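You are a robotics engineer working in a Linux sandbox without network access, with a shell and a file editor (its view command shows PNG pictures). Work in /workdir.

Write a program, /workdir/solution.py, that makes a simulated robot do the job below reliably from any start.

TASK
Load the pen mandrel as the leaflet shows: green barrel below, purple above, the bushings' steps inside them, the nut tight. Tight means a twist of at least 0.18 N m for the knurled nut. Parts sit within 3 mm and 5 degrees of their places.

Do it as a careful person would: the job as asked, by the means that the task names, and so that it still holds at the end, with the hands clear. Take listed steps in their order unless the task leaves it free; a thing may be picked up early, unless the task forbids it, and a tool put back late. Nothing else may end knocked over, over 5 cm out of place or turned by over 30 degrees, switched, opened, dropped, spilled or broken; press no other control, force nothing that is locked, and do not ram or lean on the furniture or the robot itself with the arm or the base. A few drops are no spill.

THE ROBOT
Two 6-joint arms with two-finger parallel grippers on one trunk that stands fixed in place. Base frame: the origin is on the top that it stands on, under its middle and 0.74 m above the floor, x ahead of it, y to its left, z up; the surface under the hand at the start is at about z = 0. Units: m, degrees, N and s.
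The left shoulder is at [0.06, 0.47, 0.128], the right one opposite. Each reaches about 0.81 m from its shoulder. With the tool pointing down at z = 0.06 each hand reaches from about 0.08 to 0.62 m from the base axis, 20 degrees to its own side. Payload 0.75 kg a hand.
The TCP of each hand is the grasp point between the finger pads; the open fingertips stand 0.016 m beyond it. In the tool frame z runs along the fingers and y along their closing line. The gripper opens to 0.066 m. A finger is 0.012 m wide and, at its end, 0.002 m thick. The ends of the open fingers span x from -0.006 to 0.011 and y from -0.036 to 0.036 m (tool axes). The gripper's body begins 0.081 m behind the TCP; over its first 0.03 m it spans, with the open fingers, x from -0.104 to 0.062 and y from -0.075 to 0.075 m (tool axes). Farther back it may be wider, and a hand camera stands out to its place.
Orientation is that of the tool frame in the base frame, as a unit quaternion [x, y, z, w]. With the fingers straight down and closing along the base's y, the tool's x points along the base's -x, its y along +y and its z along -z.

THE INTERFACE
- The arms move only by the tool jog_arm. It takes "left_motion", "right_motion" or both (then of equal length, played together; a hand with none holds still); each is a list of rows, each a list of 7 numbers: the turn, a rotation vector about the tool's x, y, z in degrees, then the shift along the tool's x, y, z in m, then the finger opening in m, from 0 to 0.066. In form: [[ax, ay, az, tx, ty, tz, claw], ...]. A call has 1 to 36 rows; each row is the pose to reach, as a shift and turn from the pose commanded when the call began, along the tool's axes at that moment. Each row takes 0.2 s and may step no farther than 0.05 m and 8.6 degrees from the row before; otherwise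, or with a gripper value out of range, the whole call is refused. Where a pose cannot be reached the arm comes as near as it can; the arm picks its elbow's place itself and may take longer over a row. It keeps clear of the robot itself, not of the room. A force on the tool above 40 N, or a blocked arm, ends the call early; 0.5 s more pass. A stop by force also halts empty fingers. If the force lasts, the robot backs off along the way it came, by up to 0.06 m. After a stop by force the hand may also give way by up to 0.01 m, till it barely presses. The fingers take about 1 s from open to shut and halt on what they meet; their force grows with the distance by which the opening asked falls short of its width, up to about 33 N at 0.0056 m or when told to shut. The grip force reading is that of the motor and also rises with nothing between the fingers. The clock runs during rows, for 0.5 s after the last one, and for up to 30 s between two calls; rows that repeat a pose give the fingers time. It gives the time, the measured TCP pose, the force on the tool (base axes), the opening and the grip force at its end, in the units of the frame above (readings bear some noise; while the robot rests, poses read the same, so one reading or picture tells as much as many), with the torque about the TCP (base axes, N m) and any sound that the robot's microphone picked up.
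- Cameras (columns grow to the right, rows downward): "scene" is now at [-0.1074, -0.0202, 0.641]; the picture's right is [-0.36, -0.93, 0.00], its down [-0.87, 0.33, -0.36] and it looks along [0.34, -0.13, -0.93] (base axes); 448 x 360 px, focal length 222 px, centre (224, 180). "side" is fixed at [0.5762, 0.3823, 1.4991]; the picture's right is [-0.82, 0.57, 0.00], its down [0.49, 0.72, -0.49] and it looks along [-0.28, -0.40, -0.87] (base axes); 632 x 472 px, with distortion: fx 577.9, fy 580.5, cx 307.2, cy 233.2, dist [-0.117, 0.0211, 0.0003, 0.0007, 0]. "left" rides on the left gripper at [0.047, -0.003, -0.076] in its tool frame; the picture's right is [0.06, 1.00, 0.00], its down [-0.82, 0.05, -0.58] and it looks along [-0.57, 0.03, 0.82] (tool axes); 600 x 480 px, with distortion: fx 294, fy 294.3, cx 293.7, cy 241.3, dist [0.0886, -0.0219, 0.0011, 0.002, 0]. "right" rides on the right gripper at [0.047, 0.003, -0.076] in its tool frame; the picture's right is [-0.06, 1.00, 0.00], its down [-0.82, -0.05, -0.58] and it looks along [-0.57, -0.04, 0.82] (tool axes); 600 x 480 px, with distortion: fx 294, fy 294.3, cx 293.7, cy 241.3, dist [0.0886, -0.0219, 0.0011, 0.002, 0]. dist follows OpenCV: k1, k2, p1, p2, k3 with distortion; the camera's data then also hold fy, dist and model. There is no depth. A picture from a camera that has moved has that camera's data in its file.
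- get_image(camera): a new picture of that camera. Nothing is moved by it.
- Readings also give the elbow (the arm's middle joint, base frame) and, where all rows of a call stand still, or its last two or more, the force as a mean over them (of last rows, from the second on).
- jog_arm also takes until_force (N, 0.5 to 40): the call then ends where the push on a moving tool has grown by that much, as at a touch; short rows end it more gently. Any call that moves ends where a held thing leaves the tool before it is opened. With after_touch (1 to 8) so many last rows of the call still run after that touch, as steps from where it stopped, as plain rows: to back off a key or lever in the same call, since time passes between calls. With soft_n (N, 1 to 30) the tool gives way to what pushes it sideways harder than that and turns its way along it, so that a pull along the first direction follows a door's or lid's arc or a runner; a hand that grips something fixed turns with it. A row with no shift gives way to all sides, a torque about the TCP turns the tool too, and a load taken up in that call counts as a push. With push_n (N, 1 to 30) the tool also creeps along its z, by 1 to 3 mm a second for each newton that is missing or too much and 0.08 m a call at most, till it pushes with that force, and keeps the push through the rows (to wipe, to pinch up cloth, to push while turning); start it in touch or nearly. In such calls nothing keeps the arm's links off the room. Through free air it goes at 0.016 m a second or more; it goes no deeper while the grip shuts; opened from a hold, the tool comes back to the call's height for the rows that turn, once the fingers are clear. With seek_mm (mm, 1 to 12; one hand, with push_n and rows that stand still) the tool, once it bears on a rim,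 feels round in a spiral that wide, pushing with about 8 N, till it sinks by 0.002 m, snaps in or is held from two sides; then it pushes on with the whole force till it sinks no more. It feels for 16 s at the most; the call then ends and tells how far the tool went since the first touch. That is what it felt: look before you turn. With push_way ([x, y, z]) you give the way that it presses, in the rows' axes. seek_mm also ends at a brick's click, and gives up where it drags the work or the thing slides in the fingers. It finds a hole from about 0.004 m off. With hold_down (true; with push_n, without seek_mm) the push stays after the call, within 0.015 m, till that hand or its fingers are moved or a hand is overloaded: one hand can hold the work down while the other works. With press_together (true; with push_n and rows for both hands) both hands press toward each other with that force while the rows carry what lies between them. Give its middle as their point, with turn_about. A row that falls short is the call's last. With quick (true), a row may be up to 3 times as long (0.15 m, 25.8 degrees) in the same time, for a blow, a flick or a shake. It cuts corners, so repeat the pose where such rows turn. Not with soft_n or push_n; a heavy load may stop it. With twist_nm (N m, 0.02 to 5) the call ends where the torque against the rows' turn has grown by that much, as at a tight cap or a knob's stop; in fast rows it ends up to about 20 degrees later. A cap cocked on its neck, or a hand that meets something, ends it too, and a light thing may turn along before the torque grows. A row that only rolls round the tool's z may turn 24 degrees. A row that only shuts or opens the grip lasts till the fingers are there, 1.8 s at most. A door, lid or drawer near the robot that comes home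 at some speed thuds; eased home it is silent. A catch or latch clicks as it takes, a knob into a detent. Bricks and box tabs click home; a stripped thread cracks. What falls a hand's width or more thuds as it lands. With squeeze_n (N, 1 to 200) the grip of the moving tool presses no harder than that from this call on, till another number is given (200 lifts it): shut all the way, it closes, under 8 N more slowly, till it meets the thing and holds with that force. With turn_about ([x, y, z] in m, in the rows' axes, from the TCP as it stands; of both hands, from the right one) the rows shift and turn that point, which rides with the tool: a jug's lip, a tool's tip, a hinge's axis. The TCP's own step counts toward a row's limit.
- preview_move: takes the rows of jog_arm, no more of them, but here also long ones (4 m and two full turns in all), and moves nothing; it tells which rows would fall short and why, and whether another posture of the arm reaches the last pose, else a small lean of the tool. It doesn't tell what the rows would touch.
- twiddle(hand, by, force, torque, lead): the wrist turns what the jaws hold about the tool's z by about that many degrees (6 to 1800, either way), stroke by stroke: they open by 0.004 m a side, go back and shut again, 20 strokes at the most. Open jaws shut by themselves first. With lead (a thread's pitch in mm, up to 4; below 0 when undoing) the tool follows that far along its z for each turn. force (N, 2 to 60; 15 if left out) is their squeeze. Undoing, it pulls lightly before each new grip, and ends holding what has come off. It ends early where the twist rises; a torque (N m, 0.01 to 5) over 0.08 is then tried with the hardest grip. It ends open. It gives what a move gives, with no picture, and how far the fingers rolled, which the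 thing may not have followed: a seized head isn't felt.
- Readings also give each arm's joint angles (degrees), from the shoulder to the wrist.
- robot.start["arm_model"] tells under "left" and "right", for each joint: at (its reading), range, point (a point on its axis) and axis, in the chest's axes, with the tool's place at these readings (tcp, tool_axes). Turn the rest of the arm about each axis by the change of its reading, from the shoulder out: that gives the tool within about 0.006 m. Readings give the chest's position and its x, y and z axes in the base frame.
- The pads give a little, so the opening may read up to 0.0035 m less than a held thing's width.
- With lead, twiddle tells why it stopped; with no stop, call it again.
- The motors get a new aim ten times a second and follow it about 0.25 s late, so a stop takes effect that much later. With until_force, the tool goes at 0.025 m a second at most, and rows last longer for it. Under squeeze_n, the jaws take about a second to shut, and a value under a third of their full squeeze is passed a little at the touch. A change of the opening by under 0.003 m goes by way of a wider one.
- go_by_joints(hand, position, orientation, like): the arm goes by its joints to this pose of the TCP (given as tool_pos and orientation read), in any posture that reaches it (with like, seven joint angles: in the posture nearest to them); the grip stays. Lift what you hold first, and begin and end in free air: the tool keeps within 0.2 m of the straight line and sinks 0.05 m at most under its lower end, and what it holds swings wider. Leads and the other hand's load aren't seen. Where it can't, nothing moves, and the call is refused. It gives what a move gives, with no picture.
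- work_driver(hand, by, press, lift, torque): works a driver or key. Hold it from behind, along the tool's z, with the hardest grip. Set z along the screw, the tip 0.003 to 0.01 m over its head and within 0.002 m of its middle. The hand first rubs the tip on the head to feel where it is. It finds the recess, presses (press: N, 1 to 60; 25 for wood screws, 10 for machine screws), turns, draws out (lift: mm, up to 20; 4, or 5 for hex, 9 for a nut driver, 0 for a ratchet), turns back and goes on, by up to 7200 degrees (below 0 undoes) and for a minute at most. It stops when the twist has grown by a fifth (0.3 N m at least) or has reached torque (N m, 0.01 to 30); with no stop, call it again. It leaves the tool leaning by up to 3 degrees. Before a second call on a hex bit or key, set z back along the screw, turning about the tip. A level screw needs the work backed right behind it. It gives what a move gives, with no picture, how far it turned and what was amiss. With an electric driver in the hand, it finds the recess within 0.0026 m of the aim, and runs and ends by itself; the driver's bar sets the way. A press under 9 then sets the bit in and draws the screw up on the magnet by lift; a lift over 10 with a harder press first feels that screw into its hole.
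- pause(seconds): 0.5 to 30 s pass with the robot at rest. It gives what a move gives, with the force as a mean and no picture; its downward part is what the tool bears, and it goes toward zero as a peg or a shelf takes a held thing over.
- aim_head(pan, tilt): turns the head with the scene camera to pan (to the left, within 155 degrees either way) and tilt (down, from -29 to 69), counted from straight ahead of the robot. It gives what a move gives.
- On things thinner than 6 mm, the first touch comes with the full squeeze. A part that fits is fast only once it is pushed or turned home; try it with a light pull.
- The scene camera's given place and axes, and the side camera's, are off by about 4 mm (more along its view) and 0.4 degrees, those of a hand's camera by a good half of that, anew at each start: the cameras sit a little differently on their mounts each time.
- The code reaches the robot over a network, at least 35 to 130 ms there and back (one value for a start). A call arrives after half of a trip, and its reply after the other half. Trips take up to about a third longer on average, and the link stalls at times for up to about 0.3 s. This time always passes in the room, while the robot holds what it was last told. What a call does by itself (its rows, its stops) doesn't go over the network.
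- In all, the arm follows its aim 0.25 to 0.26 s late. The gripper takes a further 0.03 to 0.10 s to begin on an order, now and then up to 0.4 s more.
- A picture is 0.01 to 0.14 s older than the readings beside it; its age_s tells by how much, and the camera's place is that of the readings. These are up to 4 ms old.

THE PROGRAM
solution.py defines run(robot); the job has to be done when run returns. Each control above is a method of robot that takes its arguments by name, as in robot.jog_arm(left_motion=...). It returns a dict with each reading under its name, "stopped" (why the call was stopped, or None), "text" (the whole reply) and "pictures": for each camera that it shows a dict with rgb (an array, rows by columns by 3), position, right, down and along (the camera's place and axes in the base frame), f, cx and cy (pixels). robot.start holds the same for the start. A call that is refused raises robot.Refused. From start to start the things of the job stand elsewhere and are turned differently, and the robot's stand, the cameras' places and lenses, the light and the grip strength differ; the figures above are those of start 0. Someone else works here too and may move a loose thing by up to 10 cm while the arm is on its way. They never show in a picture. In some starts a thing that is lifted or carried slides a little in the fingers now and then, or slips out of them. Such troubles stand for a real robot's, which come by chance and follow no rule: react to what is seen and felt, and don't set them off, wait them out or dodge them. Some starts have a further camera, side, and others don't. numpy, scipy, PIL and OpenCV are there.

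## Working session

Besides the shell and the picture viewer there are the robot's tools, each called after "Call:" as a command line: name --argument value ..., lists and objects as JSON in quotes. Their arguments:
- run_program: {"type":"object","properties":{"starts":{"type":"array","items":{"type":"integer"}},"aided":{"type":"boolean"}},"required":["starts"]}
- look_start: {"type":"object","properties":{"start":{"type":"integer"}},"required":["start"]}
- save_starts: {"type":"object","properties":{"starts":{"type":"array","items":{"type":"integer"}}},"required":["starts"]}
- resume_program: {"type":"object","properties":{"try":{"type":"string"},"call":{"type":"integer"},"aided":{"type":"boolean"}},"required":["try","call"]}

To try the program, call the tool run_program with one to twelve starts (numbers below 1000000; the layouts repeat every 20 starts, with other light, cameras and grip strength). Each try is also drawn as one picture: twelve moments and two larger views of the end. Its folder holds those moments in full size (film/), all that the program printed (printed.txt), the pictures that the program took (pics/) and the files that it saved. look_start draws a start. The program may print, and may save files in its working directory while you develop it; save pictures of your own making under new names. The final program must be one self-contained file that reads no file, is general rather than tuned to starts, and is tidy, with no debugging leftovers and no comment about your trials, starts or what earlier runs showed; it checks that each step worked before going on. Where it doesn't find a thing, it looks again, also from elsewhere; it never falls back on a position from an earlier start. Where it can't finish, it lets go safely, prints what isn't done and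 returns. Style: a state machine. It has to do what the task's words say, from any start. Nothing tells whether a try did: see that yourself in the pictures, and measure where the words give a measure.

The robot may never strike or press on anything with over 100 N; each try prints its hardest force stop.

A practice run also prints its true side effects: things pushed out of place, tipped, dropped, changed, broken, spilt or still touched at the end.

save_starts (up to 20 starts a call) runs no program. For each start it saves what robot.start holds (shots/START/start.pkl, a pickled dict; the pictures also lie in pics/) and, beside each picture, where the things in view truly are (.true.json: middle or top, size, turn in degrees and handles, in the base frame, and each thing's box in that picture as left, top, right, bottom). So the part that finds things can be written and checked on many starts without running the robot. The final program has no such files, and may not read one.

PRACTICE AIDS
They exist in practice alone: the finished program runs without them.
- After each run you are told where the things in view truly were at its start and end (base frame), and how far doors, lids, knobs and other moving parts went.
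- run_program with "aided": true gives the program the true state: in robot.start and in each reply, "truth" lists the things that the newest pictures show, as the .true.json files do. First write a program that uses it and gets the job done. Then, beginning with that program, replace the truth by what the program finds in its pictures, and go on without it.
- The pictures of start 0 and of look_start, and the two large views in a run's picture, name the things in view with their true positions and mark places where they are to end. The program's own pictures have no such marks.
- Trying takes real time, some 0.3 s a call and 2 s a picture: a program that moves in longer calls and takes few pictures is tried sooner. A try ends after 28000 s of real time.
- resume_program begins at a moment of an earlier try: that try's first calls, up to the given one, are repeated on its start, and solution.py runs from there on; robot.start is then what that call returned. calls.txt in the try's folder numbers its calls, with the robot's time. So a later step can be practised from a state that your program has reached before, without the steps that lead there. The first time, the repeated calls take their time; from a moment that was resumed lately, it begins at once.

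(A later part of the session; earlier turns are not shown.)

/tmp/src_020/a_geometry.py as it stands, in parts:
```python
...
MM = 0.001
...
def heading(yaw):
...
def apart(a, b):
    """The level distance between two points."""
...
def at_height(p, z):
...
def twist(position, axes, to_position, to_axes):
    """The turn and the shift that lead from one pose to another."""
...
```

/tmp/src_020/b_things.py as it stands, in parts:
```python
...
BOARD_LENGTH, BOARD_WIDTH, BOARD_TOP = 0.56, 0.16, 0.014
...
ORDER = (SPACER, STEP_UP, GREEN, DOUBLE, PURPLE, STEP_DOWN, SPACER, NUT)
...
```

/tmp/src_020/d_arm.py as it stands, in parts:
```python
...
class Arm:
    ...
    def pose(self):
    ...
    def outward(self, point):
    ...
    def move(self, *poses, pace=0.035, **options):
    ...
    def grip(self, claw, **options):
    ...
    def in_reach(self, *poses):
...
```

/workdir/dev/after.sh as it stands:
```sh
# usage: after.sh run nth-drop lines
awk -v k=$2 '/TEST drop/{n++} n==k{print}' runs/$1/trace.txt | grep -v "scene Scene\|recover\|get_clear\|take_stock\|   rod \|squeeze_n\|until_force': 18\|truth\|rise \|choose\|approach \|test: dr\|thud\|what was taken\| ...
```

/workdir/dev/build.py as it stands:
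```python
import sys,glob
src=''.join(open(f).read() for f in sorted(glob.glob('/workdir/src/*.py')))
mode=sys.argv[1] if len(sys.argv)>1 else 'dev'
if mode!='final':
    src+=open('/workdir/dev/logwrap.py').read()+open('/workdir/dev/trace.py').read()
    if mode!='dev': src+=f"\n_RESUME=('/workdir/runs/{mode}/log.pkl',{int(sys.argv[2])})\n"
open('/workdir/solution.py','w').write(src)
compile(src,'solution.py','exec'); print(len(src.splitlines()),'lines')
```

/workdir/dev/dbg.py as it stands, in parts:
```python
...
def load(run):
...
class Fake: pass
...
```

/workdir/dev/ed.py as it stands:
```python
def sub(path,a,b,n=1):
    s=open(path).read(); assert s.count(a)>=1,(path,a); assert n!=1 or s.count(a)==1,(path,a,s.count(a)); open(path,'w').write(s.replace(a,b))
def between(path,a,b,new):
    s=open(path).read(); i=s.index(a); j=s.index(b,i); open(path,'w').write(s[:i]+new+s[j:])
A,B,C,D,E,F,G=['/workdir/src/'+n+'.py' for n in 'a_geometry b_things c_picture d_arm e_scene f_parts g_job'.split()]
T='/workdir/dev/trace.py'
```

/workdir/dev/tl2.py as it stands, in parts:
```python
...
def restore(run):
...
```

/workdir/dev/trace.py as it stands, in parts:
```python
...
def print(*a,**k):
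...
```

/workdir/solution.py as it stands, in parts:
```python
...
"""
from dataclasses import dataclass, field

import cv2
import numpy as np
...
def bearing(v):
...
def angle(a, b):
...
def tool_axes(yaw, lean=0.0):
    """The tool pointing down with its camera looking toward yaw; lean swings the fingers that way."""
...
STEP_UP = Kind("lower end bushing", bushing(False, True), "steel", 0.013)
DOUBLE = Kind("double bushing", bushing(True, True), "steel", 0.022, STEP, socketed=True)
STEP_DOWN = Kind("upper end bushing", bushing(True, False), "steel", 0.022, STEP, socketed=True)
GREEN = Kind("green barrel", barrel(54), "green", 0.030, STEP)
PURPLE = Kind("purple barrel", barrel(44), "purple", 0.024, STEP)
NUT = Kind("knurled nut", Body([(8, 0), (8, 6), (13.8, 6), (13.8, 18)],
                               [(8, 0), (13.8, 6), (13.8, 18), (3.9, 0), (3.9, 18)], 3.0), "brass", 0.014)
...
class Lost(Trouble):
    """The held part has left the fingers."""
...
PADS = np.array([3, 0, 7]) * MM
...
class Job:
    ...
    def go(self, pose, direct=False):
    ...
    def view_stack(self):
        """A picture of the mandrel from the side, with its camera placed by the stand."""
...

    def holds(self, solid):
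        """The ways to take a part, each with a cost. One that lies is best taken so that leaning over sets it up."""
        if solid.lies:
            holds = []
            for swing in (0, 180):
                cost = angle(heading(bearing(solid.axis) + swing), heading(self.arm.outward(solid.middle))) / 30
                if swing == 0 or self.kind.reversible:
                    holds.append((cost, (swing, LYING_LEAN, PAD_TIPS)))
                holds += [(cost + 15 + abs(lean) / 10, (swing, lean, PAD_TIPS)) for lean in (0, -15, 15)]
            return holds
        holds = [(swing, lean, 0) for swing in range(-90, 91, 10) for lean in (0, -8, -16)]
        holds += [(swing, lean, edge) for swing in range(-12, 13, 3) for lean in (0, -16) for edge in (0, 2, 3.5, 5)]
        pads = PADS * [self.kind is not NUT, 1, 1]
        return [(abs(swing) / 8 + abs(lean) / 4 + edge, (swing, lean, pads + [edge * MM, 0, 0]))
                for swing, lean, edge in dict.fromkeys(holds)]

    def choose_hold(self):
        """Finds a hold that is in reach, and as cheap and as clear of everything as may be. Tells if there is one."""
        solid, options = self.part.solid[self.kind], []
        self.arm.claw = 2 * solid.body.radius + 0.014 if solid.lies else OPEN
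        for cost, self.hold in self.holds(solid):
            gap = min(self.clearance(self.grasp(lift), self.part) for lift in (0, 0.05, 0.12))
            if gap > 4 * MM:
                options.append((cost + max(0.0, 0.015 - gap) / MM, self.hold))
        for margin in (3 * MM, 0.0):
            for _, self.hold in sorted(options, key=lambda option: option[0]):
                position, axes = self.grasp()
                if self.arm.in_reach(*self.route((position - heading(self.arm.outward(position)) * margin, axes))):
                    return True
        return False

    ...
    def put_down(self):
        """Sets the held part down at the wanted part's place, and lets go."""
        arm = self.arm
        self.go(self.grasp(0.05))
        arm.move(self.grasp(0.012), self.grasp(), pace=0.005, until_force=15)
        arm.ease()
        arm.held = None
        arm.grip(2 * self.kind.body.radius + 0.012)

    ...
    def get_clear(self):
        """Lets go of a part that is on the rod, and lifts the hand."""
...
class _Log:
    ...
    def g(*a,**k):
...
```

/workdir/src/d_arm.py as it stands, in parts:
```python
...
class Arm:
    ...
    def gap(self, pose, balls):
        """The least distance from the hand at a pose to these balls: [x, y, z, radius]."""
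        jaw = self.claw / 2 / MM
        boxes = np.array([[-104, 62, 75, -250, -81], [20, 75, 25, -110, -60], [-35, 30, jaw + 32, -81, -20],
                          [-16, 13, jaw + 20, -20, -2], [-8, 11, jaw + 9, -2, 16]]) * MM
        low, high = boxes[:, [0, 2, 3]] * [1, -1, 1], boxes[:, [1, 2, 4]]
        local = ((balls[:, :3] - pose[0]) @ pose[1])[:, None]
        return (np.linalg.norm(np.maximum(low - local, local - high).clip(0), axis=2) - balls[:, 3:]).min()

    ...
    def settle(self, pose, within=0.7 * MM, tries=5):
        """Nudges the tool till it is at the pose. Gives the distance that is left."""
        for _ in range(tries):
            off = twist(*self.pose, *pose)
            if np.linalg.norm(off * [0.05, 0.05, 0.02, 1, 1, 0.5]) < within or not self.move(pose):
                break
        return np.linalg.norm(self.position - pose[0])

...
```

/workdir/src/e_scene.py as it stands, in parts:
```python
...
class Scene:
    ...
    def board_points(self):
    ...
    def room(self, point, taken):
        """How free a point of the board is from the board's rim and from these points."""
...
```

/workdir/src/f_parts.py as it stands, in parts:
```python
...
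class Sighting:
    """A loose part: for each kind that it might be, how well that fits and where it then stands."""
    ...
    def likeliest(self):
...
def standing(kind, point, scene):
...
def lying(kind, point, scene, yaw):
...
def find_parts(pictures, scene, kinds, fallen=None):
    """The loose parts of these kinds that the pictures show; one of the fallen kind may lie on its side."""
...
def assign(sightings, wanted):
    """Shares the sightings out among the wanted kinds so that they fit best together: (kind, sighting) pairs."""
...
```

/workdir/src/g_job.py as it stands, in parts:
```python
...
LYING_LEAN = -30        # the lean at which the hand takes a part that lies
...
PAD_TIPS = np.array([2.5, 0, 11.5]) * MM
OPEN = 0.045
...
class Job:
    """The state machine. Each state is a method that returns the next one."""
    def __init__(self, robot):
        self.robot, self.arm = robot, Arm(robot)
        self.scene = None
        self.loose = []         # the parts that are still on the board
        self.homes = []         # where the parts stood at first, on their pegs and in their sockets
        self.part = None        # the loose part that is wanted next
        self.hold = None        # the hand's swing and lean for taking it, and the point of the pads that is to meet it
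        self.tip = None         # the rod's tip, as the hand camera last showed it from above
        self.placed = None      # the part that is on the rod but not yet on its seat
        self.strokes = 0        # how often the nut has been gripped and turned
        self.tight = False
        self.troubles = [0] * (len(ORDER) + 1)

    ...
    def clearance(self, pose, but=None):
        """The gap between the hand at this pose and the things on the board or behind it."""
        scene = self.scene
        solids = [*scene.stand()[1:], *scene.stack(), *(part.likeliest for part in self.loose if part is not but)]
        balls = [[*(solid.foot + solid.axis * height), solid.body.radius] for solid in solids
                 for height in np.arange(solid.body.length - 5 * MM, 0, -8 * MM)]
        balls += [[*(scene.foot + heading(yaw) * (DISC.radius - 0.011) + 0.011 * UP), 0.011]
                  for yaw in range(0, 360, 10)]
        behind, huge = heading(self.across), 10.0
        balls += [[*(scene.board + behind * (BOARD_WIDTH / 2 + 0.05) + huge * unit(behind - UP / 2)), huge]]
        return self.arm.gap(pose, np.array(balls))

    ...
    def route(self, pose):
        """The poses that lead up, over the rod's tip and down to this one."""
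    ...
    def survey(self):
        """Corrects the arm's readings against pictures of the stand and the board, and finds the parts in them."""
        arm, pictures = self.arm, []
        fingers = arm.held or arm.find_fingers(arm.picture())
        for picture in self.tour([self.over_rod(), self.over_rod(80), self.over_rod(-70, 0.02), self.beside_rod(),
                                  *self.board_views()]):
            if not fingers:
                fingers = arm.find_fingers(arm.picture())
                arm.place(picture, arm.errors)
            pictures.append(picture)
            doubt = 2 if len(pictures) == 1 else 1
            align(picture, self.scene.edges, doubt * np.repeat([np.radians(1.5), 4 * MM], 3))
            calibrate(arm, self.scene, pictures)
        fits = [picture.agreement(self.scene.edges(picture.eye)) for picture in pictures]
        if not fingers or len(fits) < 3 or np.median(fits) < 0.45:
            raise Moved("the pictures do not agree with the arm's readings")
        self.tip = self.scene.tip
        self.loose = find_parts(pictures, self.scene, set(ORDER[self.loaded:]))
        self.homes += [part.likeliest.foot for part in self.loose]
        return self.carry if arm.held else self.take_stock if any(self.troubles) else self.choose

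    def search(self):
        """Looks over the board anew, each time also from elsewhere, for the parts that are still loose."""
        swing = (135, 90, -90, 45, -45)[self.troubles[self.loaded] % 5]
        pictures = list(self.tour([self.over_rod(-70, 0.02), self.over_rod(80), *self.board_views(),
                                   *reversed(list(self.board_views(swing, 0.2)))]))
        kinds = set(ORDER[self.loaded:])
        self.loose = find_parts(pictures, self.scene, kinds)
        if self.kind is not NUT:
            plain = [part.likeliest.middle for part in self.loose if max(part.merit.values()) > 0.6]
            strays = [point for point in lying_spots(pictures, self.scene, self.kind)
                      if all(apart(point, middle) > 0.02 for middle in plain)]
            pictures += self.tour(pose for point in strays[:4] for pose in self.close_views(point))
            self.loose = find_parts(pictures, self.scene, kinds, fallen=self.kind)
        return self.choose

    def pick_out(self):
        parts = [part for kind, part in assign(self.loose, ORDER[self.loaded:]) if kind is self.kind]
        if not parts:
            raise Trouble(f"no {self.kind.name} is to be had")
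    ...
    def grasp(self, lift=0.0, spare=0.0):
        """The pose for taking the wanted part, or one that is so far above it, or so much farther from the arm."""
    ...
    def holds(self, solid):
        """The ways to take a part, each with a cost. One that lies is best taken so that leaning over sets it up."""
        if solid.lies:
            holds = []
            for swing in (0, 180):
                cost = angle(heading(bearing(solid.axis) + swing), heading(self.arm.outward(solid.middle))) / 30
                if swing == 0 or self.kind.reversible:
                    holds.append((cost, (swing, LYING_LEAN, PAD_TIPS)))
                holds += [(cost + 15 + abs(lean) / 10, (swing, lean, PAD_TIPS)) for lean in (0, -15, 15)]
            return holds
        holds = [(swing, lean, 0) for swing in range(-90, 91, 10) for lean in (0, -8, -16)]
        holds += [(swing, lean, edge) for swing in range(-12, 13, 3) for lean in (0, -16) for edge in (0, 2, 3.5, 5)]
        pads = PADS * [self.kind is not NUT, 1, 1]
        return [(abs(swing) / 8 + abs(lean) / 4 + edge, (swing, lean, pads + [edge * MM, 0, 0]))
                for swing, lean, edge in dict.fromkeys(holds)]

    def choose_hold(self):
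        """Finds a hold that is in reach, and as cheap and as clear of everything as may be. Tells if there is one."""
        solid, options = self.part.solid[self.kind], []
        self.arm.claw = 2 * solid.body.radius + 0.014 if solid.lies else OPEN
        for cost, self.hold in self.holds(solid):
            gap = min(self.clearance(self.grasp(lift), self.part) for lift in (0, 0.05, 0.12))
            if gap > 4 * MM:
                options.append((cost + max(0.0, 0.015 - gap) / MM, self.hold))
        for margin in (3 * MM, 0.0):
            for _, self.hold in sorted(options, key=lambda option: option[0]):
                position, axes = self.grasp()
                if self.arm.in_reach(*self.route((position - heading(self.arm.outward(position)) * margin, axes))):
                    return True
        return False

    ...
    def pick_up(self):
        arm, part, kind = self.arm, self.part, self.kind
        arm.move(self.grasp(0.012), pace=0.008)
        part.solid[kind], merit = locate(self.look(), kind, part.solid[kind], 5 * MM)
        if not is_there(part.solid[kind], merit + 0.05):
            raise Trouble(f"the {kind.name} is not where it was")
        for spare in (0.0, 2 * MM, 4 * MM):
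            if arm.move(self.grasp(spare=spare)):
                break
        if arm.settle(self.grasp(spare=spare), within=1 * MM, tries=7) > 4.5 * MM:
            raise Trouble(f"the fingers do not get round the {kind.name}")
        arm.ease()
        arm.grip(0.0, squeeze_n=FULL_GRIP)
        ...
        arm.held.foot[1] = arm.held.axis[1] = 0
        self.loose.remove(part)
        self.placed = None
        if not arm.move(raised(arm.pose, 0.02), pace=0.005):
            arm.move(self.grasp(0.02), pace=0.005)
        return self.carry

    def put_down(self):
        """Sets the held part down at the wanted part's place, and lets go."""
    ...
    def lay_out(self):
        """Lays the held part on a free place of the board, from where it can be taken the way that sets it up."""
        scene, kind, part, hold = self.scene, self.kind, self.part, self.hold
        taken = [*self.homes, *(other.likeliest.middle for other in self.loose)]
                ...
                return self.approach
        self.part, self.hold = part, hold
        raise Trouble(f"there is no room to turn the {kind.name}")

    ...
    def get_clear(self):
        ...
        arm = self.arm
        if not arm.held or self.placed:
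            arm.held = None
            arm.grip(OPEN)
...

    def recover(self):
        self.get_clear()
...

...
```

```bash
cd /workdir/dev && python - <<'E'
from ed import *
# gentler nudging
sub(D,'''        """Nudges the tool till it is at the pose. Gives the distance that is left."""
        for _ in range(tries):
            off = twist(*self.pose, *pose)
            if np.linalg.norm(off * [0.05, 0.05, 0.02, 1, 1, 0.5]) < within or not self.move(pose):
                break
''','''        """Nudges the tool till it is at the pose or bears on something. Gives the distance that is left."""
        for _ in range(tries):
            off = twist(*self.pose, *pose)
            if np.linalg.norm(off * [0.05, 0.05, 0.02, 1, 1, 0.5]) < within or not self.move(pose):
                break
            if np.linalg.norm(self.force) > 18:
                break
''')
sub(D,'''        boxes = np.array([[-104, 62, 75, -250, -81], [20, 75, 25, -110, -60], [-35, 30, jaw + 32, -81, -20],
                          [-16, 13, jaw + 20, -20, -2], [-8, 11, jaw + 9, -2, 16]]) * MM
''','''        boxes = np.array([[-104, 62, 75, -250, -81], [20, 75, 25, -110, -60], [-35, 30, jaw + 32, -81, -45],
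                          [-24, 20, jaw + 32, -45, -20], [-15, 13, jaw + 20, -20, -2], [-8, 11, jaw + 13, -2, 7],
                          [-4, 11, jaw + 7, 7, 16]]) * MM
''')
sub(G,"""        self.homes = []         # where the parts stood at first, on their pegs and in their sockets
""","""        self.homes = []         # the kinds and feet of the parts as they stood at first, on pegs and in sockets
""")
sub(G,"""        self.tip = None         # the rod""","""        self.misses = []        # the swings and leans with which it was not got
        self.tip = None         # the rod""")
sub(G,"""        self.homes += [part.likeliest.foot for part in self.loose]
""","""        self.homes = [(kind, part.solid[kind].foot) for kind, part in assign(self.loose, ORDER[self.loaded:])]
""")
sub(G,"""            self.loose = find_parts(pictures, self.scene, kinds, fallen=self.kind)
""","""            self.loose = find_parts(pictures, self.scene, kinds, fallen=self.kind)
        for part in self.loose:
            for kind, foot in self.homes:
                if kind in part.solid and apart(part.solid[kind].foot, foot) < 5 * MM:
                    part.merit[kind] += 0.2
""")
sub(G,"""        behind, huge = heading(self.across), 10.0
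""","""        for kind, foot in self.homes:
            if not but or apart(foot, but.likeliest.foot) > 5 * MM:
                spots = [foot + heading(scene.yaw + yaw) * 0.012 * kind.socketed for yaw in range(45, 360, 90)]
                balls += [[*at_height(spot, BOARD_TOP + 2 * MM), 7 * MM] for spot in spots]
        behind, huge = heading(self.across), 10.0
""")
sub(G,"""        return [(abs(swing) / 8 + abs(lean) / 4 + edge, (swing""","""        return [(abs(swing) / 8 + abs(lean) / 4 + edge + 15 * (lean > 0), (swing""")
sub(G,"for swing in range(-90, 91, 10) for lean in (0, -8, -16)]","for swing in range(-90, 91, 10) for lean in (0, -8, -16, 12, 24)]")
sub(G,"""            if gap > 4 * MM:
                options.append((cost + max(0.0, 0.015 - gap) / MM, self.hold))""","""            if gap > (MM if solid.lies else 4 * MM):
                options.append((cost + max(0.0, 0.015 - gap) / MM + 20 * self.misses.count(self.hold[:2]), self.hold))""")
sub(G,"""        for spare in (0.0, 2 * MM, 4 * MM):""","""        self.misses.append(self.hold[:2])
        for spare in (0.0, 2 * MM, 4 * MM):""")
sub(G,"""        self.loose.remove(part)
        self.placed = None
""","""        self.loose.remove(part)
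        self.placed, self.misses = None, []
""")
between(G,"        scene, kind, part, hold = self.scene","        self.part, self.hold = part, hold",'''        arm, scene, kind, part, hold = self.arm, self.scene, self.kind, self.part, self.hold
        taken = [*(foot for _, foot in self.homes), *(other.likeliest.middle for other in self.loose)]
        aslant = 0 if hold[0] == 0 else 180 if kind.reversible else 35
        for point in sorted(scene.board_points(), key=lambda point: -scene.room(point, taken))[:60]:
            self.part = Sighting({kind: 1.0}, {kind: lying(kind, point, scene, arm.outward(point) + aslant)})
            poses = []
            for self.hold in ((hold[0] * kind.reversible, LYING_LEAN, PAD_TIPS), hold):
                poses.append(self.grasp(spare=0.02))
            if all(self.clearance(pose) > 5 * MM and arm.in_reach(*self.route(pose)) for pose in poses):
                self.put_down()
                self.loose.append(self.part)
                return self.approach
''')
between(G,"        if not arm.held or self.placed:\n            arm.held = None","    def recover",'''        if not arm.claw and (self.placed or not arm.held):
            arm.held = None
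            arm.grip(min(arm.opening + 0.012, OPEN))
        if self.scene:
            arm.move(*self.route(arm.pose)[:3], pace=0.02)
        if not arm.held:
            arm.grip(OPEN)

''')
E
cat > th.py <<'E'
# which holds are clear, for the cases of a run (no reach check)
from tl2 import *
def job_of(run,loaded):
    L,A,sc=restore(run); r=Fake(); r.start=L[0][2]; j=Job(r); j.arm=A; j.scene=sc; sc.loaded=loaded; off=(sc.foot-[.2,-.23,0])*[1,1,0]
    pos=[(.165,-.34),(.165,-.4),(.235,-.37),(.165,0),(.235,-.09),(.165,-.06),(.165,-.12),(.2,-.46)]
    S=[Sighting({k:.7},{k:standing(k,np.array([*p,0])+off,sc)}) for k,p in zip(ORDER,pos)]
    j.homes=[(k,s.likeliest.foot) for k,s in zip(ORDER,S)]; j.loose=S[loaded:]; return j,off
def show(j,n=5):
    so=j.part.solid[j.kind]; j.arm.claw=2*so.body.radius+.014 if so.lies else OPEN; o=[]
    for cost,j.hold in j.holds(so):
        gap=min(j.clearance(j.grasp(l),j.part) for l in (0,.05,.12)); o.append((round(cost+max(0,.015-gap)*1e3+100*(gap<.001),1),j.hold[:2],round(gap*1e3,1)))
    print(j.kind.name,[(float(a),b,float(c)) for a,b,c in sorted(o)[:n]])
for i in range(8):
    j,off=job_of('020_start86',i); j.part=j.loose[0]; show(j,3)
for name,i,p,yaw in (('106',1,(.188,-.389),None),('89',1,(.201,-.375),37),('95',4,(.196,-.081),84),('90',6,(.189,-.082),36),('86',5,(.136,-.063),183),('84',3,(.135,-.015),115)):
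    j,off=job_of('020_start86',i); k=j.kind; p=np.array([*p,0])+off
    j.loose[0]=j.part=Sighting({k:.7},{k:standing(k,p,j.scene) if yaw is None else lying(k,p,j.scene,yaw)}); print(name,end=' '); show(j,4)
E
python th.py
```

```text
black spacer [(9.9, (-40, 0), 10.1), (10.2, (-50, 0), 11.0), (10.4, (-30, 0), 8.4)]
lower end bushing [(0.8, (0, 0), 14.2), (0.9, (-3, 0), 14.5), (1.1, (-6, 0), 14.6)]
green barrel [(0.0, (0, 0), 23.7), (0.4, (-3, 0), 24.4), (0.4, (3, 0), 23.3)]
double bushing [(0.0, (0, 0), 35.7), (0.4, (-3, 0), 34.7), (0.4, (3, 0), 36.6)]
purple barrel [(0.0, (0, 0), 29.1), (0.4, (-3, 0), 29.0), (0.4, (3, 0), 29.1)]
upper end bushing [(0.0, (0, 0), 36.1), (0.4, (-3, 0), 35.1), (0.4, (3, 0), 36.9)]
black spacer [(0.0, (0, 0), 27.6), (0.4, (-3, 0), 24.2), (0.4, (3, 0), 30.0)]
knurled nut [(0.0, (0, 0), 26.5), (0.4, (-3, 0), 27.3), (0.4, (3, 0), 26.0)]
106 lower end bushing [(5.5, (0, 0), 9.5), (5.6, (-3, 0), 9.8), (5.7, (-6, 0), 10.0), (6.0, (-10, 0), 10.2)]
89 lower end bushing [(25.0, (0, 15), 6.5), (28.2, (180, -15), 9.2), (30.0, (180, 0), 6.0), (125.2, (0, -30), -10.2)]
95 purple barrel [(123.1, (0, -30), -7.7), (130.8, (180, -30), -10.2), (132.4, (0, 0), -2.0), (132.7, (0, 15), -0.8)]
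90 black spacer [(119.3, (0, -30), -3.1), (125.8, (180, -30), -6.1), (135.6, (0, 0), -4.4), (136.2, (0, -15), -3.5)]
86 upper end bushing [(10.0, (0, -30), 8.4), (22.8, (180, 0), 9.7), (24.5, (180, 15), 9.6), (25.1, (0, 0), 8.3)]
84 double bushing [(120.9, (0, -30), -4.8), (126.3, (180, -30), -6.4), (136.8, (0, 0), -5.7), (137.7, (0, -15), -5.0)]
```

```bash
cd /workdir/dev && python - <<'E'
from ed import *
between(G,"    def holds(self, solid):","    def choose_hold",'''    def standing_holds(self):
        """The ways to take a part that stands, each with a cost. Near the arm's foot the pads' edge has to do."""
        holds = [(swing, lean, 0) for swing in range(-90, 91, 10) for lean in (0, -8, -16, 12, 24)]
        holds += [(swing, lean, edge) for swing in range(-12, 13, 3) for lean in (0, -16) for edge in (0, 2, 3.5, 5)]
        for swing, lean, edge in dict.fromkeys(holds):
            pads = PADS * [self.kind is not NUT, 1, 1] + [edge * MM, 0, 0]
            yield abs(swing) / 8 + abs(lean) / 4 + edge + 15 * (lean > 0), (swing, lean, pads)

    def lying_holds(self, solid):
        """The ways to take a part that lies, each with a cost. The best let the hand set it up by leaning over."""
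        for swing, lean, share in product((0, 180), (LYING_LEAN, -15, 0, 15), (0, -0.25, 0.25)):
            sets_up = lean == LYING_LEAN and (swing == 0 or self.kind.reversible)
            twisting = angle(heading(bearing(solid.axis) + swing), heading(self.arm.outward(solid.middle)))
            pads = PAD_TIPS + share * solid.body.length * tool_axes(0, lean)[0]
            yield twisting / 30 + 15 * (not sets_up) + 12 * abs(share), (swing, lean, pads)

''')
sub(G,"2 * solid.body.radius + 0.014 if solid.lies else OPEN","2 * solid.body.radius + 0.011 if solid.lies else OPEN")
sub(G,"for cost, self.hold in self.holds(solid):","for cost, self.hold in self.lying_holds(solid) if solid.lies else self.standing_holds():")
sub(G,"if gap > (MM if solid.lies else 4 * MM):","if gap > (0 if solid.lies else 4 * MM):")
sub(G,"arm.grip(2 * self.kind.body.radius + 0.012)","arm.grip(2 * self.kind.body.radius + 0.011)")
sub(A,"from dataclasses import dataclass, field\n","from dataclasses import dataclass, field\nfrom itertools import product\n")
sub('/workdir/dev/th.py',"j.holds(so)","(j.lying_holds(so) if so.lies else j.standing_holds())")
sub('/workdir/dev/th.py',"+.014 if","+.011 if")
sub('/workdir/dev/th.py',"gap<.001","gap<0")
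E
python th.py | tail -5; cd ..; python dev/build.py dev && cat /tmp/tail_slip.py >> solution.py && awk 'length>120{print FILENAME": "FNR}' src/*.py
```

```text
89 lower end bushing [(21.4, (0, 15), 11.7), (23.5, (0, 15), 6.5), (25.6, (180, -15), 13.4), (26.0, (180, -30), 10.0)]
95 purple barrel [(25.6, (0, 15), 7.8), (28.6, (0, 0), 4.8), (31.5, (180, 15), 7.1), (32.4, (180, 0), 6.2)]
90 black spacer [(119.3, (0, -30), -3.1), (120.9, (0, -30), -1.7), (124.5, (180, -30), -1.7), (124.8, (0, -30), -5.6)]
86 upper end bushing [(8.1, (0, -30), 13.3), (10.0, (0, -30), 8.4), (17.6, (0, -30), 3.8), (20.8, (180, 15), 14.8)]
84 double bushing [(120.1, (0, -30), -1.0), (120.2, (0, -30), -4.0), (124.0, (0, -30), -4.9), (124.8, (180, -30), -4.9)]
1756 lines
```

```bash
cd /workdir/dev && python - <<'E'
from ed import *
sub(G,"if gap > (0 if solid.lies else 4 * MM):","if gap > (-2 * MM if solid.lies else 4 * MM):")
E
cd ..; cat >> /tmp/tail_slip.py <<'E'
PATIENCE=3
E
python dev/build.py dev && cat /tmp/tail_slip.py >> solution.py
```

```text
1756 lines
```

Call:
run_program --starts '[93,95,96,97,100,102,104,106]' --aided true

```text
start 93: the program ran to its end; ended at 820 s after 434 calls; force stops 0; side effects: none; picture: runs/023_start93/film.png
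truly, at the start (base frame, m): black spacer middle [0.165, -0.12, 0.024], turned 90.0 degrees; end bushing middle [0.165, -0.4, 0.025], turned 90.0 degrees; green pen barrel middle [0.235, -0.37, 0.041], turned 90.0 degrees; double bushing middle [0.165, 0.0, 0.03], turned 90.0 degrees; purple pen barrel middle [0.235, -0.09, 0.036], turned 90.0 degrees; end bushing middle [0.165, -0.06, 0.027], turned 90.0 degrees; black spacer middle [0.165, -0.34, 0.024], turned 90.0 degrees; knurled nut middle [0.2, -0.46, 0.023], turned -90.0 degrees; mandrel leaflet middle [0.433, -0.316, 0.133], turned -81.0 degrees; blue t-shirt middle [0.342, 0.233, 0.031]; red t-shirt middle [0.668, -0.323, 0.031]; mandrel stand middle [0.2, -0.23, 0.126], turned -90.0 degrees; mandrel parts board middle [0.2, -0.23, 0.013], turned -90.0 degrees; folded green t-shirt middle [0.095, 0.195, 0.031], turned -89.0 degrees; folded green t-shirt middle [0.105, 0.199, 0.01], turned -91.0 degrees
truly, at the end (base frame, m): black spacer middle [0.165, -0.12, 0.024], turned 90.0 degrees; end bushing middle [0.2, -0.229, 0.08], turned 132.0 degrees; green pen barrel middle [0.2, -0.229, 0.111], turned 72.0 degrees; double bushing middle [0.2, -0.229, 0.145], turned 71.0 degrees; purple pen barrel middle [0.2, -0.229, 0.174], turned 85.0 degrees; end bushing middle [0.126, -0.05, 0.025], turned 62.0 degrees; black spacer middle [0.2, -0.229, 0.06], turned 132.0 degrees; knurled nut middle [0.2, -0.46, 0.023], turned -90.0 degrees; blue t-shirt middle [0.342, 0.233, 0.031]; mandrel stand middle [0.2, -0.23, 0.126], turned -90.0 degrees; mandrel parts board middle [0.2, -0.23, 0.013], turned -90.0 degrees; folded green t-shirt middle [0.095, 0.195, 0.031], turned -89.0 degrees; folded green t-shirt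 middle [0.105, 0.199, 0.01], turned -91.0 degrees; mandrel leaflet middle [0.433, -0.316, 0.133], turned -81.0 degrees
[147] test: dropped
[286] test: dropped
[338] the upper end bushing is not between the fingers
[387] the upper end bushing is not between the fingers
[431] the upper end bushing is not between the fingers
[434] Not done: upper end bushing, black spacer, knurled nut

start 95: the program ran to its end; ended at 589 s after 343 calls; force stops 0; side effects: none; picture: runs/023_start95/film.png
truly, at the start (base frame, m): black spacer middle [0.165, -0.12, 0.024], turned 90.0 degrees; green pen barrel middle [0.235, -0.37, 0.041], turned 90.0 degrees; purple pen barrel middle [0.235, -0.09, 0.036], turned 90.0 degrees; black spacer middle [0.165, -0.34, 0.024], turned 90.0 degrees; knurled nut middle [0.2, -0.46, 0.023], turned -90.0 degrees; mandrel leaflet middle [0.442, -0.3, 0.133], turned -96.0 degrees; blue t-shirt middle [0.342, 0.233, 0.031]; mandrel stand middle [0.2, -0.23, 0.126], turned -90.0 degrees; mandrel parts board middle [0.2, -0.23, 0.013], turned -90.0 degrees; folded green t-shirt middle [0.095, 0.195, 0.031], turned -89.0 degrees
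truly, at the end (base frame, m): black spacer middle [0.165, -0.12, 0.024], turned 90.0 degrees; end bushing middle [0.2, -0.229, 0.08], turned 131.0 degrees; green pen barrel middle [0.2, -0.23, 0.111], turned 132.0 degrees; double bushing middle [0.2, -0.229, 0.145], turned 72.0 degrees; purple pen barrel middle [0.2, -0.229, 0.174], turned 114.0 degrees; black spacer middle [0.2, -0.229, 0.06], turned 131.0 degrees; knurled nut middle [0.2, -0.46, 0.023], turned -90.0 degrees; mandrel stand middle [0.2, -0.229, 0.126], turned -90.0 degrees; blue t-shirt middle [0.342, 0.233, 0.031]; mandrel parts board middle [0.2, -0.23, 0.013], turned -90.0 degrees; mandrel leaflet middle [0.442, -0.3, 0.133], turned -96.0 degrees; folded green t-shirt middle [0.095, 0.195, 0.031], turned -89.0 degrees; folded green t-shirt middle [0.105, 0.199, 0.01], turned -91.0 degrees
[36] test: dropped
[274] test: dropped
[343] Not done: upper end bushing, black spacer, knurled nut

start 96: the program ran to its end; ended at 406 s after 247 calls; force stops 0; side effects: none; picture: runs/023_start96/film.png
truly, at the start (base frame, m): black spacer middle [0.165, -0.12, 0.024], turned 90.0 degrees; green pen barrel middle [0.235, -0.37, 0.041], turned 90.0 degrees; purple pen barrel middle [0.235, -0.09, 0.036], turned 90.0 degrees; knurled nut middle [0.2, -0.46, 0.023], turned -90.0 degrees; mandrel leaflet middle [0.441, -0.316, 0.133], turned -87.0 degrees; blue t-shirt middle [0.342, 0.233, 0.031]; mandrel stand middle [0.2, -0.23, 0.126], turned -90.0 degrees; red t-shirt middle [0.668, -0.323, 0.031]; mandrel parts board middle [0.2, -0.23, 0.013], turned -90.0 degrees; folded green t-shirt middle [0.095, 0.195, 0.031], turned -89.0 degrees; folded green t-shirt middle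 [0.105, 0.199, 0.01], turned -91.0 degrees
truly, at the end (base frame, m): black spacer middle [0.165, -0.12, 0.024], turned 90.0 degrees; green pen barrel middle [0.235, -0.37, 0.041], turned 90.0 degrees; double bushing middle [0.165, 0.0, 0.03], turned 90.0 degrees; purple pen barrel middle [0.235, -0.09, 0.036], turned 90.0 degrees; end bushing middle [0.165, -0.06, 0.027], turned 90.0 degrees; knurled nut middle [0.2, -0.46, 0.023], turned -90.0 degrees; mandrel stand middle [0.2, -0.23, 0.126], turned -90.0 degrees; blue t-shirt middle [0.342, 0.233, 0.031]; mandrel parts board middle [0.2, -0.23, 0.013], turned -90.0 degrees; folded green t-shirt middle [0.095, 0.195, 0.031], turned -89.0 degrees; mandrel leaflet middle [0.441, -0.316, 0.133], turned -87.0 degrees; folded green t-shirt middle [0.105, 0.199, 0.01], turned -91.0 degrees
[137] test: dropped
[172] what was taken for the lower end bushing is out of reach
[172] no lower end bushing is to be had
[209] what was taken for the lower end bushing is out of reach
[209] no lower end bushing is to be had
[245] what was taken for the lower end bushing is out of reach
[245] what was taken for the lower end bushing is out of reach
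[245] no lower end bushing is to be had
[247] Not done: lower end bushing, green barrel, double bushing, purple barrel, upper end bushing, black spacer, knurled nut

start 97: the program ran to its end; ended at 656 s after 412 calls; force stops 0; side effects: none; picture: runs/023_start97/film.png
truly, at the start (base frame, m): black spacer middle [0.165, -0.12, 0.024], turned 90.0 degrees; end bushing middle [0.165, -0.4, 0.025], turned 90.0 degrees; green pen barrel middle [0.235, -0.37, 0.041], turned 90.0 degrees; double bushing middle [0.165, 0.0, 0.03], turned 90.0 degrees; purple pen barrel middle [0.235, -0.09, 0.036], turned 90.0 degrees; end bushing middle [0.165, -0.06, 0.027], turned 90.0 degrees; black spacer middle [0.165, -0.34, 0.024], turned 90.0 degrees; knurled nut middle [0.2, -0.46, 0.023], turned -90.0 degrees; mandrel leaflet middle [0.446, -0.259, 0.133], turned -91.0 degrees; blue t-shirt middle [0.342, 0.233, 0.031]; red t-shirt middle [0.668, -0.323, 0.031]; mandrel stand middle [0.2, -0.23, 0.126], turned -90.0 degrees; mandrel parts board middle [0.2, -0.23, 0.013], turned -90.0 degrees; folded green t-shirt middle [0.095, 0.195, 0.031], turned -89.0 degrees; folded green t-shirt middle [0.105, 0.199, 0.01], turned -91.0 degrees
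truly, at the end (base frame, m): black spacer middle [0.2, -0.23, 0.22], turned 77.0 degrees; end bushing middle [0.2, -0.23, 0.08], turned 129.0 degrees; green pen barrel middle [0.2, -0.229, 0.111], turned 78.0 degrees; double bushing middle [0.2, -0.23, 0.145], turned 62.0 degrees; purple pen barrel middle [0.2, -0.229, 0.174], turned 85.0 degrees; end bushing middle [0.2, -0.23, 0.199], turned 74.0 degrees; black spacer middle [0.2, -0.23, 0.06], turned 133.0 degrees; knurled nut middle [0.2, -0.46, 0.023], turned -90.0 degrees; mandrel stand middle [0.2, -0.23, 0.126], turned -90.0 degrees; mandrel parts board middle [0.2, -0.23, 0.013], turned -90.0 degrees; blue t-shirt middle [0.342, 0.233, 0.031]; mandrel leaflet middle [0.446, -0.259, 0.133], turned -91.0 degrees; folded green t-shirt middle [0.095, 0.195, 0.031], turned -89.0 degrees; folded green t-shirt middle [0.105, 0.199, 0.01], turned -91.0 degrees
[181] test: dropped
[354] test: dropped
[412] Not done: knurled nut

start 100: the program ran to its end; ended at 558 s after 371 calls; force stops 0; side effects: none; picture: runs/023_start100/film.png
truly, at the start (base frame, m): black spacer middle [0.165, -0.12, 0.024], turned 90.0 degrees; green pen barrel middle [0.235, -0.37, 0.041], turned 90.0 degrees; double bushing middle [0.165, 0.0, 0.03], turned 90.0 degrees; purple pen barrel middle [0.235, -0.09, 0.036], turned 90.0 degrees; end bushing middle [0.165, -0.06, 0.027], turned 90.0 degrees; black spacer middle [0.165, -0.34, 0.024], turned 90.0 degrees; knurled nut middle [0.2, -0.46, 0.023], turned -90.0 degrees; mandrel leaflet middle [0.423, -0.329, 0.133], turned -91.0 degrees; blue t-shirt middle [0.342, 0.233, 0.031]; mandrel stand middle [0.2, -0.23, 0.126], turned -90.0 degrees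; mandrel parts board middle [0.2, -0.23, 0.013], turned -90.0 degrees; folded green t-shirt middle [0.095, 0.195, 0.031], turned -89.0 degrees
truly, at the end (base frame, m): black spacer middle [0.165, -0.12, 0.024], turned 90.0 degrees; end bushing middle [0.2, -0.229, 0.08], turned 95.0 degrees; green pen barrel middle [0.201, -0.229, 0.111], turned 131.0 degrees; double bushing middle [0.201, -0.229, 0.145], turned 68.0 degrees; purple pen barrel middle [0.201, -0.229, 0.174], turned 86.0 degrees; end bushing middle [0.2, -0.229, 0.199], turned 67.0 degrees; black spacer middle [0.2, -0.229, 0.06], turned 130.0 degrees; knurled nut middle [0.2, -0.46, 0.023], turned -90.0 degrees; mandrel stand middle [0.2, -0.23, 0.126], turned -90.0 degrees; blue t-shirt middle [0.342, 0.233, 0.031]; mandrel parts board middle [0.2, -0.23, 0.013], turned -90.0 degrees; mandrel leaflet middle [0.423, -0.329, 0.133], turned -91.0 degrees; folded green t-shirt middle [0.095, 0.195, 0.031], turned -89.0 degrees
[183] test: dropped
[316] test: dropped
[371] Not done: black spacer, knurled nut

start 102: the program ran to its end; ended at 554 s after 350 calls; force stops 0; side effects: none; picture: runs/023_start102/film.png
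truly, at the start (base frame, m): black spacer middle [0.165, -0.12, 0.024], turned 90.0 degrees; end bushing middle [0.165, -0.4, 0.025], turned 90.0 degrees; green pen barrel middle [0.235, -0.37, 0.041], turned 90.0 degrees; double bushing middle [0.165, 0.0, 0.03], turned 90.0 degrees; purple pen barrel middle [0.235, -0.09, 0.036], turned 90.0 degrees; end bushing middle [0.165, -0.06, 0.027], turned 90.0 degrees; black spacer middle [0.165, -0.34, 0.024], turned 90.0 degrees; knurled nut middle [0.2, -0.46, 0.023], turned -90.0 degrees; mandrel leaflet middle [0.419, -0.326, 0.133], turned -93.0 degrees; blue t-shirt middle [0.342, 0.233, 0.031]; red t-shirt middle [0.668, -0.323, 0.031]; mandrel stand middle [0.2, -0.23, 0.126], turned -90.0 degrees; mandrel parts board middle [0.2, -0.23, 0.013], turned -90.0 degrees; folded green t-shirt middle [0.095, 0.195, 0.031], turned -89.0 degrees; folded green t-shirt middle [0.105, 0.199, 0.01], turned -91.0 degrees
truly, at the end (base frame, m): black spacer middle [0.165, -0.12, 0.024], turned 90.0 degrees; end bushing middle [0.2, -0.23, 0.08], turned 133.0 degrees; green pen barrel middle [0.2, -0.23, 0.111], turned 132.0 degrees; double bushing middle [0.2, -0.23, 0.145], turned 71.0 degrees; purple pen barrel middle [0.2, -0.23, 0.174], turned -142.0 degrees; end bushing middle [0.165, -0.06, 0.027], turned 90.0 degrees; black spacer middle [0.2, -0.23, 0.06], turned 133.0 degrees; knurled nut middle [0.2, -0.46, 0.023], turned -90.0 degrees; mandrel stand middle [0.2, -0.23, 0.126], turned -90.0 degrees; blue t-shirt middle [0.342, 0.233, 0.031]; mandrel parts board middle [0.2, -0.23, 0.013], turned -90.0 degrees; mandrel leaflet middle [0.419, -0.326, 0.133], turned -93.0 degrees; folded green t-shirt middle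 [0.095, 0.195, 0.031], turned -89.0 degrees; folded green t-shirt middle [0.105, 0.199, 0.01], turned -91.0 degrees
[40] test: dropped
[268] test: dropped
[350] Not done: upper end bushing, black spacer, knurled nut

start 104: the program ran to its end; ended at 485 s after 285 calls; force stops 0; side effects: none; picture: runs/023_start104/film.png
truly, at the start (base frame, m): black spacer middle [0.165, -0.12, 0.024], turned 90.0 degrees; green pen barrel middle [0.235, -0.37, 0.041], turned 90.0 degrees; purple pen barrel middle [0.235, -0.09, 0.036], turned 90.0 degrees; black spacer middle [0.165, -0.34, 0.024], turned 90.0 degrees; knurled nut middle [0.2, -0.46, 0.023], turned -90.0 degrees; mandrel leaflet middle [0.424, -0.329, 0.133], turned -98.0 degrees; blue t-shirt middle [0.342, 0.233, 0.031]; red t-shirt middle [0.668, -0.323, 0.031]; mandrel stand middle [0.2, -0.23, 0.126], turned -90.0 degrees; mandrel parts board middle [0.2, -0.23, 0.013], turned -90.0 degrees; folded green t-shirt middle [0.095, 0.195, 0.031], turned -89.0 degrees; folded green t-shirt middle [0.105, 0.199, 0.01], turned -91.0 degrees
truly, at the end (base frame, m): black spacer middle [0.165, -0.12, 0.024], turned 90.0 degrees; green pen barrel middle [0.292, -0.404, 0.019], turned -32.0 degrees; purple pen barrel middle [0.235, -0.09, 0.036], turned 90.0 degrees; black spacer middle [0.2, -0.23, 0.06], turned 133.0 degrees; knurled nut middle [0.2, -0.46, 0.023], turned -90.0 degrees; mandrel leaflet middle [0.424, -0.329, 0.133], turned -98.0 degrees; blue t-shirt middle [0.342, 0.233, 0.031]; mandrel stand middle [0.2, -0.23, 0.126], turned -90.0 degrees; mandrel parts board middle [0.2, -0.23, 0.013], turned -90.0 degrees; folded green t-shirt middle [0.095,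 0.195, 0.031], turned -89.0 degrees; folded green t-shirt middle [0.105, 0.199, 0.01], turned -91.0 degrees
[158] test: dropped
[199] the green barrel is not where it was
[243] the green barrel is not where it was
[283] what was taken for the green barrel is not there
[283] no green barrel is to be had
[285] Not done: green barrel, double bushing, purple barrel, upper end bushing, black spacer, knurled nut

start 106: the program ran to its end; ended at 520 s after 315 calls; force stops 0; side effects: none; picture: runs/023_start106/film.png
truly, at the start (base frame, m): black spacer middle [0.165, -0.12, 0.024], turned 90.0 degrees; end bushing middle [0.165, -0.4, 0.025], turned 90.0 degrees; green pen barrel middle [0.235, -0.37, 0.041], turned 90.0 degrees; double bushing middle [0.165, 0.0, 0.03], turned 90.0 degrees; purple pen barrel middle [0.235, -0.09, 0.036], turned 90.0 degrees; end bushing middle [0.165, -0.06, 0.027], turned 90.0 degrees; black spacer middle [0.165, -0.34, 0.024], turned 90.0 degrees; knurled nut middle [0.2, -0.46, 0.023], turned -90.0 degrees; mandrel leaflet middle [0.436, -0.315, 0.133], turned -97.0 degrees; blue t-shirt middle [0.342, 0.233, 0.031]; mandrel stand middle [0.2, -0.23, 0.126], turned -90.0 degrees; red t-shirt middle [0.668, -0.323, 0.031]; mandrel parts board middle [0.2, -0.23, 0.013], turned -90.0 degrees; folded green t-shirt middle [0.095, 0.195, 0.031], turned -89.0 degrees; folded green t-shirt middle [0.105, 0.199, 0.01], turned -91.0 degrees
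truly, at the end (base frame, m): black spacer middle [0.165, -0.12, 0.024], turned 90.0 degrees; end bushing middle [0.2, -0.229, 0.08], turned 134.0 degrees; green pen barrel middle [0.2, -0.229, 0.111], turned 133.0 degrees; double bushing middle [0.2, -0.229, 0.145], turned 70.0 degrees; purple pen barrel middle [0.2, -0.229, 0.174], turned -141.0 degrees; end bushing middle [0.165, -0.06, 0.027], turned 90.0 degrees; black spacer middle [0.2, -0.229, 0.06], turned 142.0 degrees; knurled nut middle [0.2, -0.46, 0.023], turned -90.0 degrees; mandrel stand middle [0.2, -0.23, 0.126], turned -90.0 degrees; mandrel parts board middle [0.2, -0.23, 0.013], turned -90.0 degrees; blue t-shirt middle [0.342, 0.233, 0.031]; mandrel leaflet middle [0.436, -0.315, 0.133], turned -97.0 degrees; folded green t-shirt middle [0.095, 0.195, 0.031], turned -89.0 degrees; folded green t-shirt middle [0.105, 0.199, 0.01], turned -91.0 degrees
[112] test: dropped
[241] test: dropped
[315] Not done: upper end bushing, black spacer, knurled nut
```

```bash
cd /workdir; for s in 93 95 96 97 100 102 104 106; do echo "== $s: $(grep -h 'TEST drop\|LIES\|lay_out\|feel_in\|reseat' runs/023_start$s/trace.txt | sed 's/\[[^]]*\]//; s/t=[0-9.]*//; s/edge [-0-9.]*//' | tr -s ' ' | tr '\n' ';' | cut -c1-420)"; done; W=200 bash dev/after.sh 023_start104 1 14; cd dev; python - <<'E'
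from dbg import *
for s in (93,95,96,97,100,102,104,106):
    L=pickle.load(open(f'/workdir/runs/023_start{s}/log.pkl','rb')); f=[(round(float(np.linalg.norm(r['right_ft_force'])),1),k) for k,(n,kw,r) in enumerate(L) if 'right_ft_force' in r]
    print(s,sorted(f)[-3:],[(t['centre'],t['tilt']) for n,kw,r in L[150:] for t in r.get('truth') or [] if s==96 and t['name']=='end bushing' and t['centre'][1]<-.2][:1])
E
```

```text
== 93:  TEST drop green barrel ; hold swing 180 lean -30 LIES -115; feel_in green barrel; TEST drop upper end bushing ;
== 95:  TEST drop black spacer ; TEST drop purple barrel ; hold swing 0 lean -30 LIES 14;
== 96:  feel_in black spacer; TEST drop lower end bushing ; NO HOLD swing 180 lean 15 LIES -100;
== 97:  TEST drop green barrel ; hold swing 180 lean -30 LIES -99; reseat green barrel; feel_in green barrel; feel_in double bushing; TEST drop black spacer ;
== 100:  feel_in black spacer; TEST drop green barrel ; TEST drop upper end bushing ;
== 102:  TEST drop black spacer ; TEST drop purple barrel ; hold swing 0 lean -30 LIES 17;
== 104:  TEST drop green barrel ; hold swing 0 lean 15 LIES -12; hold swing 0 lean 15 LIES -10; hold swing 0 lean 15 LIES -15;
== 106:  TEST drop lower end bushing ; feel_in double bushing; TEST drop purple barrel ; hold swing 0 lean -30 LIES 7;
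  TEST drop green barrel [ 0.2431 -0.3727  0.1392]
[162] t=212.4 search green barrel
       [ 0.297  -0.4087  0.0102] L3 {'green barrel': 0.4, 'black spacer': 0.11}
      hold swing 0 lean 15 edge -13.5 LIES -12
      locate green barrel 0.38 by [6.3 2.9 0.2]
      locate black spacer 0.37 by [-0.3 -4.7 -0.1]
[197] t=287.5 pick_up green barrel
      locate green barrel 0.28 by [ 2.6 -2.2  0. ]
the green barrel is not where it was
[203] t=301.3 search green barrel
       [ 0.2975 -0.4103  0.0102] L4 {'green barrel': 0.4, 'black spacer': 0.11}
      hold swing 0 lean 15 edge -13.5 LIES -10
      locate green barrel 0.37 by [6.6 5.1 0.3]
      locate black spacer 0.34 by [-7.6 -1.7 -0.2]
93 [(12.2, 299), (12.6, 229), (13.3, 48)] []
95 [(13.1, 327), (14.1, 247), (19.0, 109)] []
96 [(13.6, 185), (13.8, 223), (13.9, 150)] [([0.175, -0.393, 0.025], 0)]
97 [(13.0, 273), (13.5, 272), (15.9, 290)] []
100 [(12.9, 366), (13.1, 255), (13.5, 253)] []
102 [(11.6, 269), (13.1, 317), (13.3, 239)] []
104 [(9.9, 234), (10.0, 273), (10.4, 137)] []
106 [(12.2, 254), (12.5, 125), (12.9, 212)] []
```

```bash
cd /workdir/dev && python - <<'E'
from ed import *
sub(G,"""            if not but or apart(foot, but.likeliest.foot) > 5 * MM:
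                spots = [foot + heading(scene.yaw + yaw) * 0.012 * kind.socketed for yaw in range(45, 360, 90)]
                balls += [[*at_height(spot, BOARD_TOP + 2 * MM), 7 * MM] for spot in spots]
""","""            if kind.socketed and not (but and apart(foot, but.likeliest.foot) < 5 * MM):
                balls += [[*(foot + heading(scene.yaw + yaw) * 0.012), 7 * MM] for yaw in range(45, 360, 90)]
""")
E
cat > /tmp/tail_lay.py <<'E'

import os
_START=int(os.getcwd().split('start')[-1]) if 'start' in os.getcwd() else 0
_K=[STEP_DOWN,GREEN,STEP_UP,DOUBLE,STEP_DOWN,PURPLE][_START%6]
_O=list(ORDER); _O.remove(_K); ORDER=(_K,*_O)
_carry=Job.carry; _S=dict(dropped=False,laid=False)
def _slip(job):
    if _S['dropped']: return _carry(job)
    _S['dropped']=True; A=job.arm; g=np.random.default_rng(_START)
    p=job.scene.board+[.0,.19,0] if _K is not PURPLE and _K is not GREEN else job.scene.board+[.02,.22,0]
    p=p+[.03,0,0]
    yaw=A.outward(p)+g.uniform(-100,100)
    job.go((at_height(p,.11),tool_axes(yaw))); A.move((at_height(p,.045+_K.body.length/2),tool_axes(yaw,-50)))
    print('  TEST drop',job.kind.name,A.position)
    A.held=None; A.grip(OPEN); raise Lost('test: dropped')
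Job.carry=_slip
_lh=Job.lying_holds
Job.lying_holds=lambda job,so:[(c+100*(h[1]==LYING_LEAN and not _S['laid']),h) for c,h in _lh(job,so)]
_pd=Job.put_down
def _put(job): _pd(job); _S['laid']=True
Job.put_down=_put
def _low(job):
    job.get_clear(); job.view_stack(); return job.finish
Job.lower=_low
PATIENCE=3
E
cd ..; python dev/build.py dev && cat /tmp/tail_lay.py >> solution.py
```

```text
1755 lines
```

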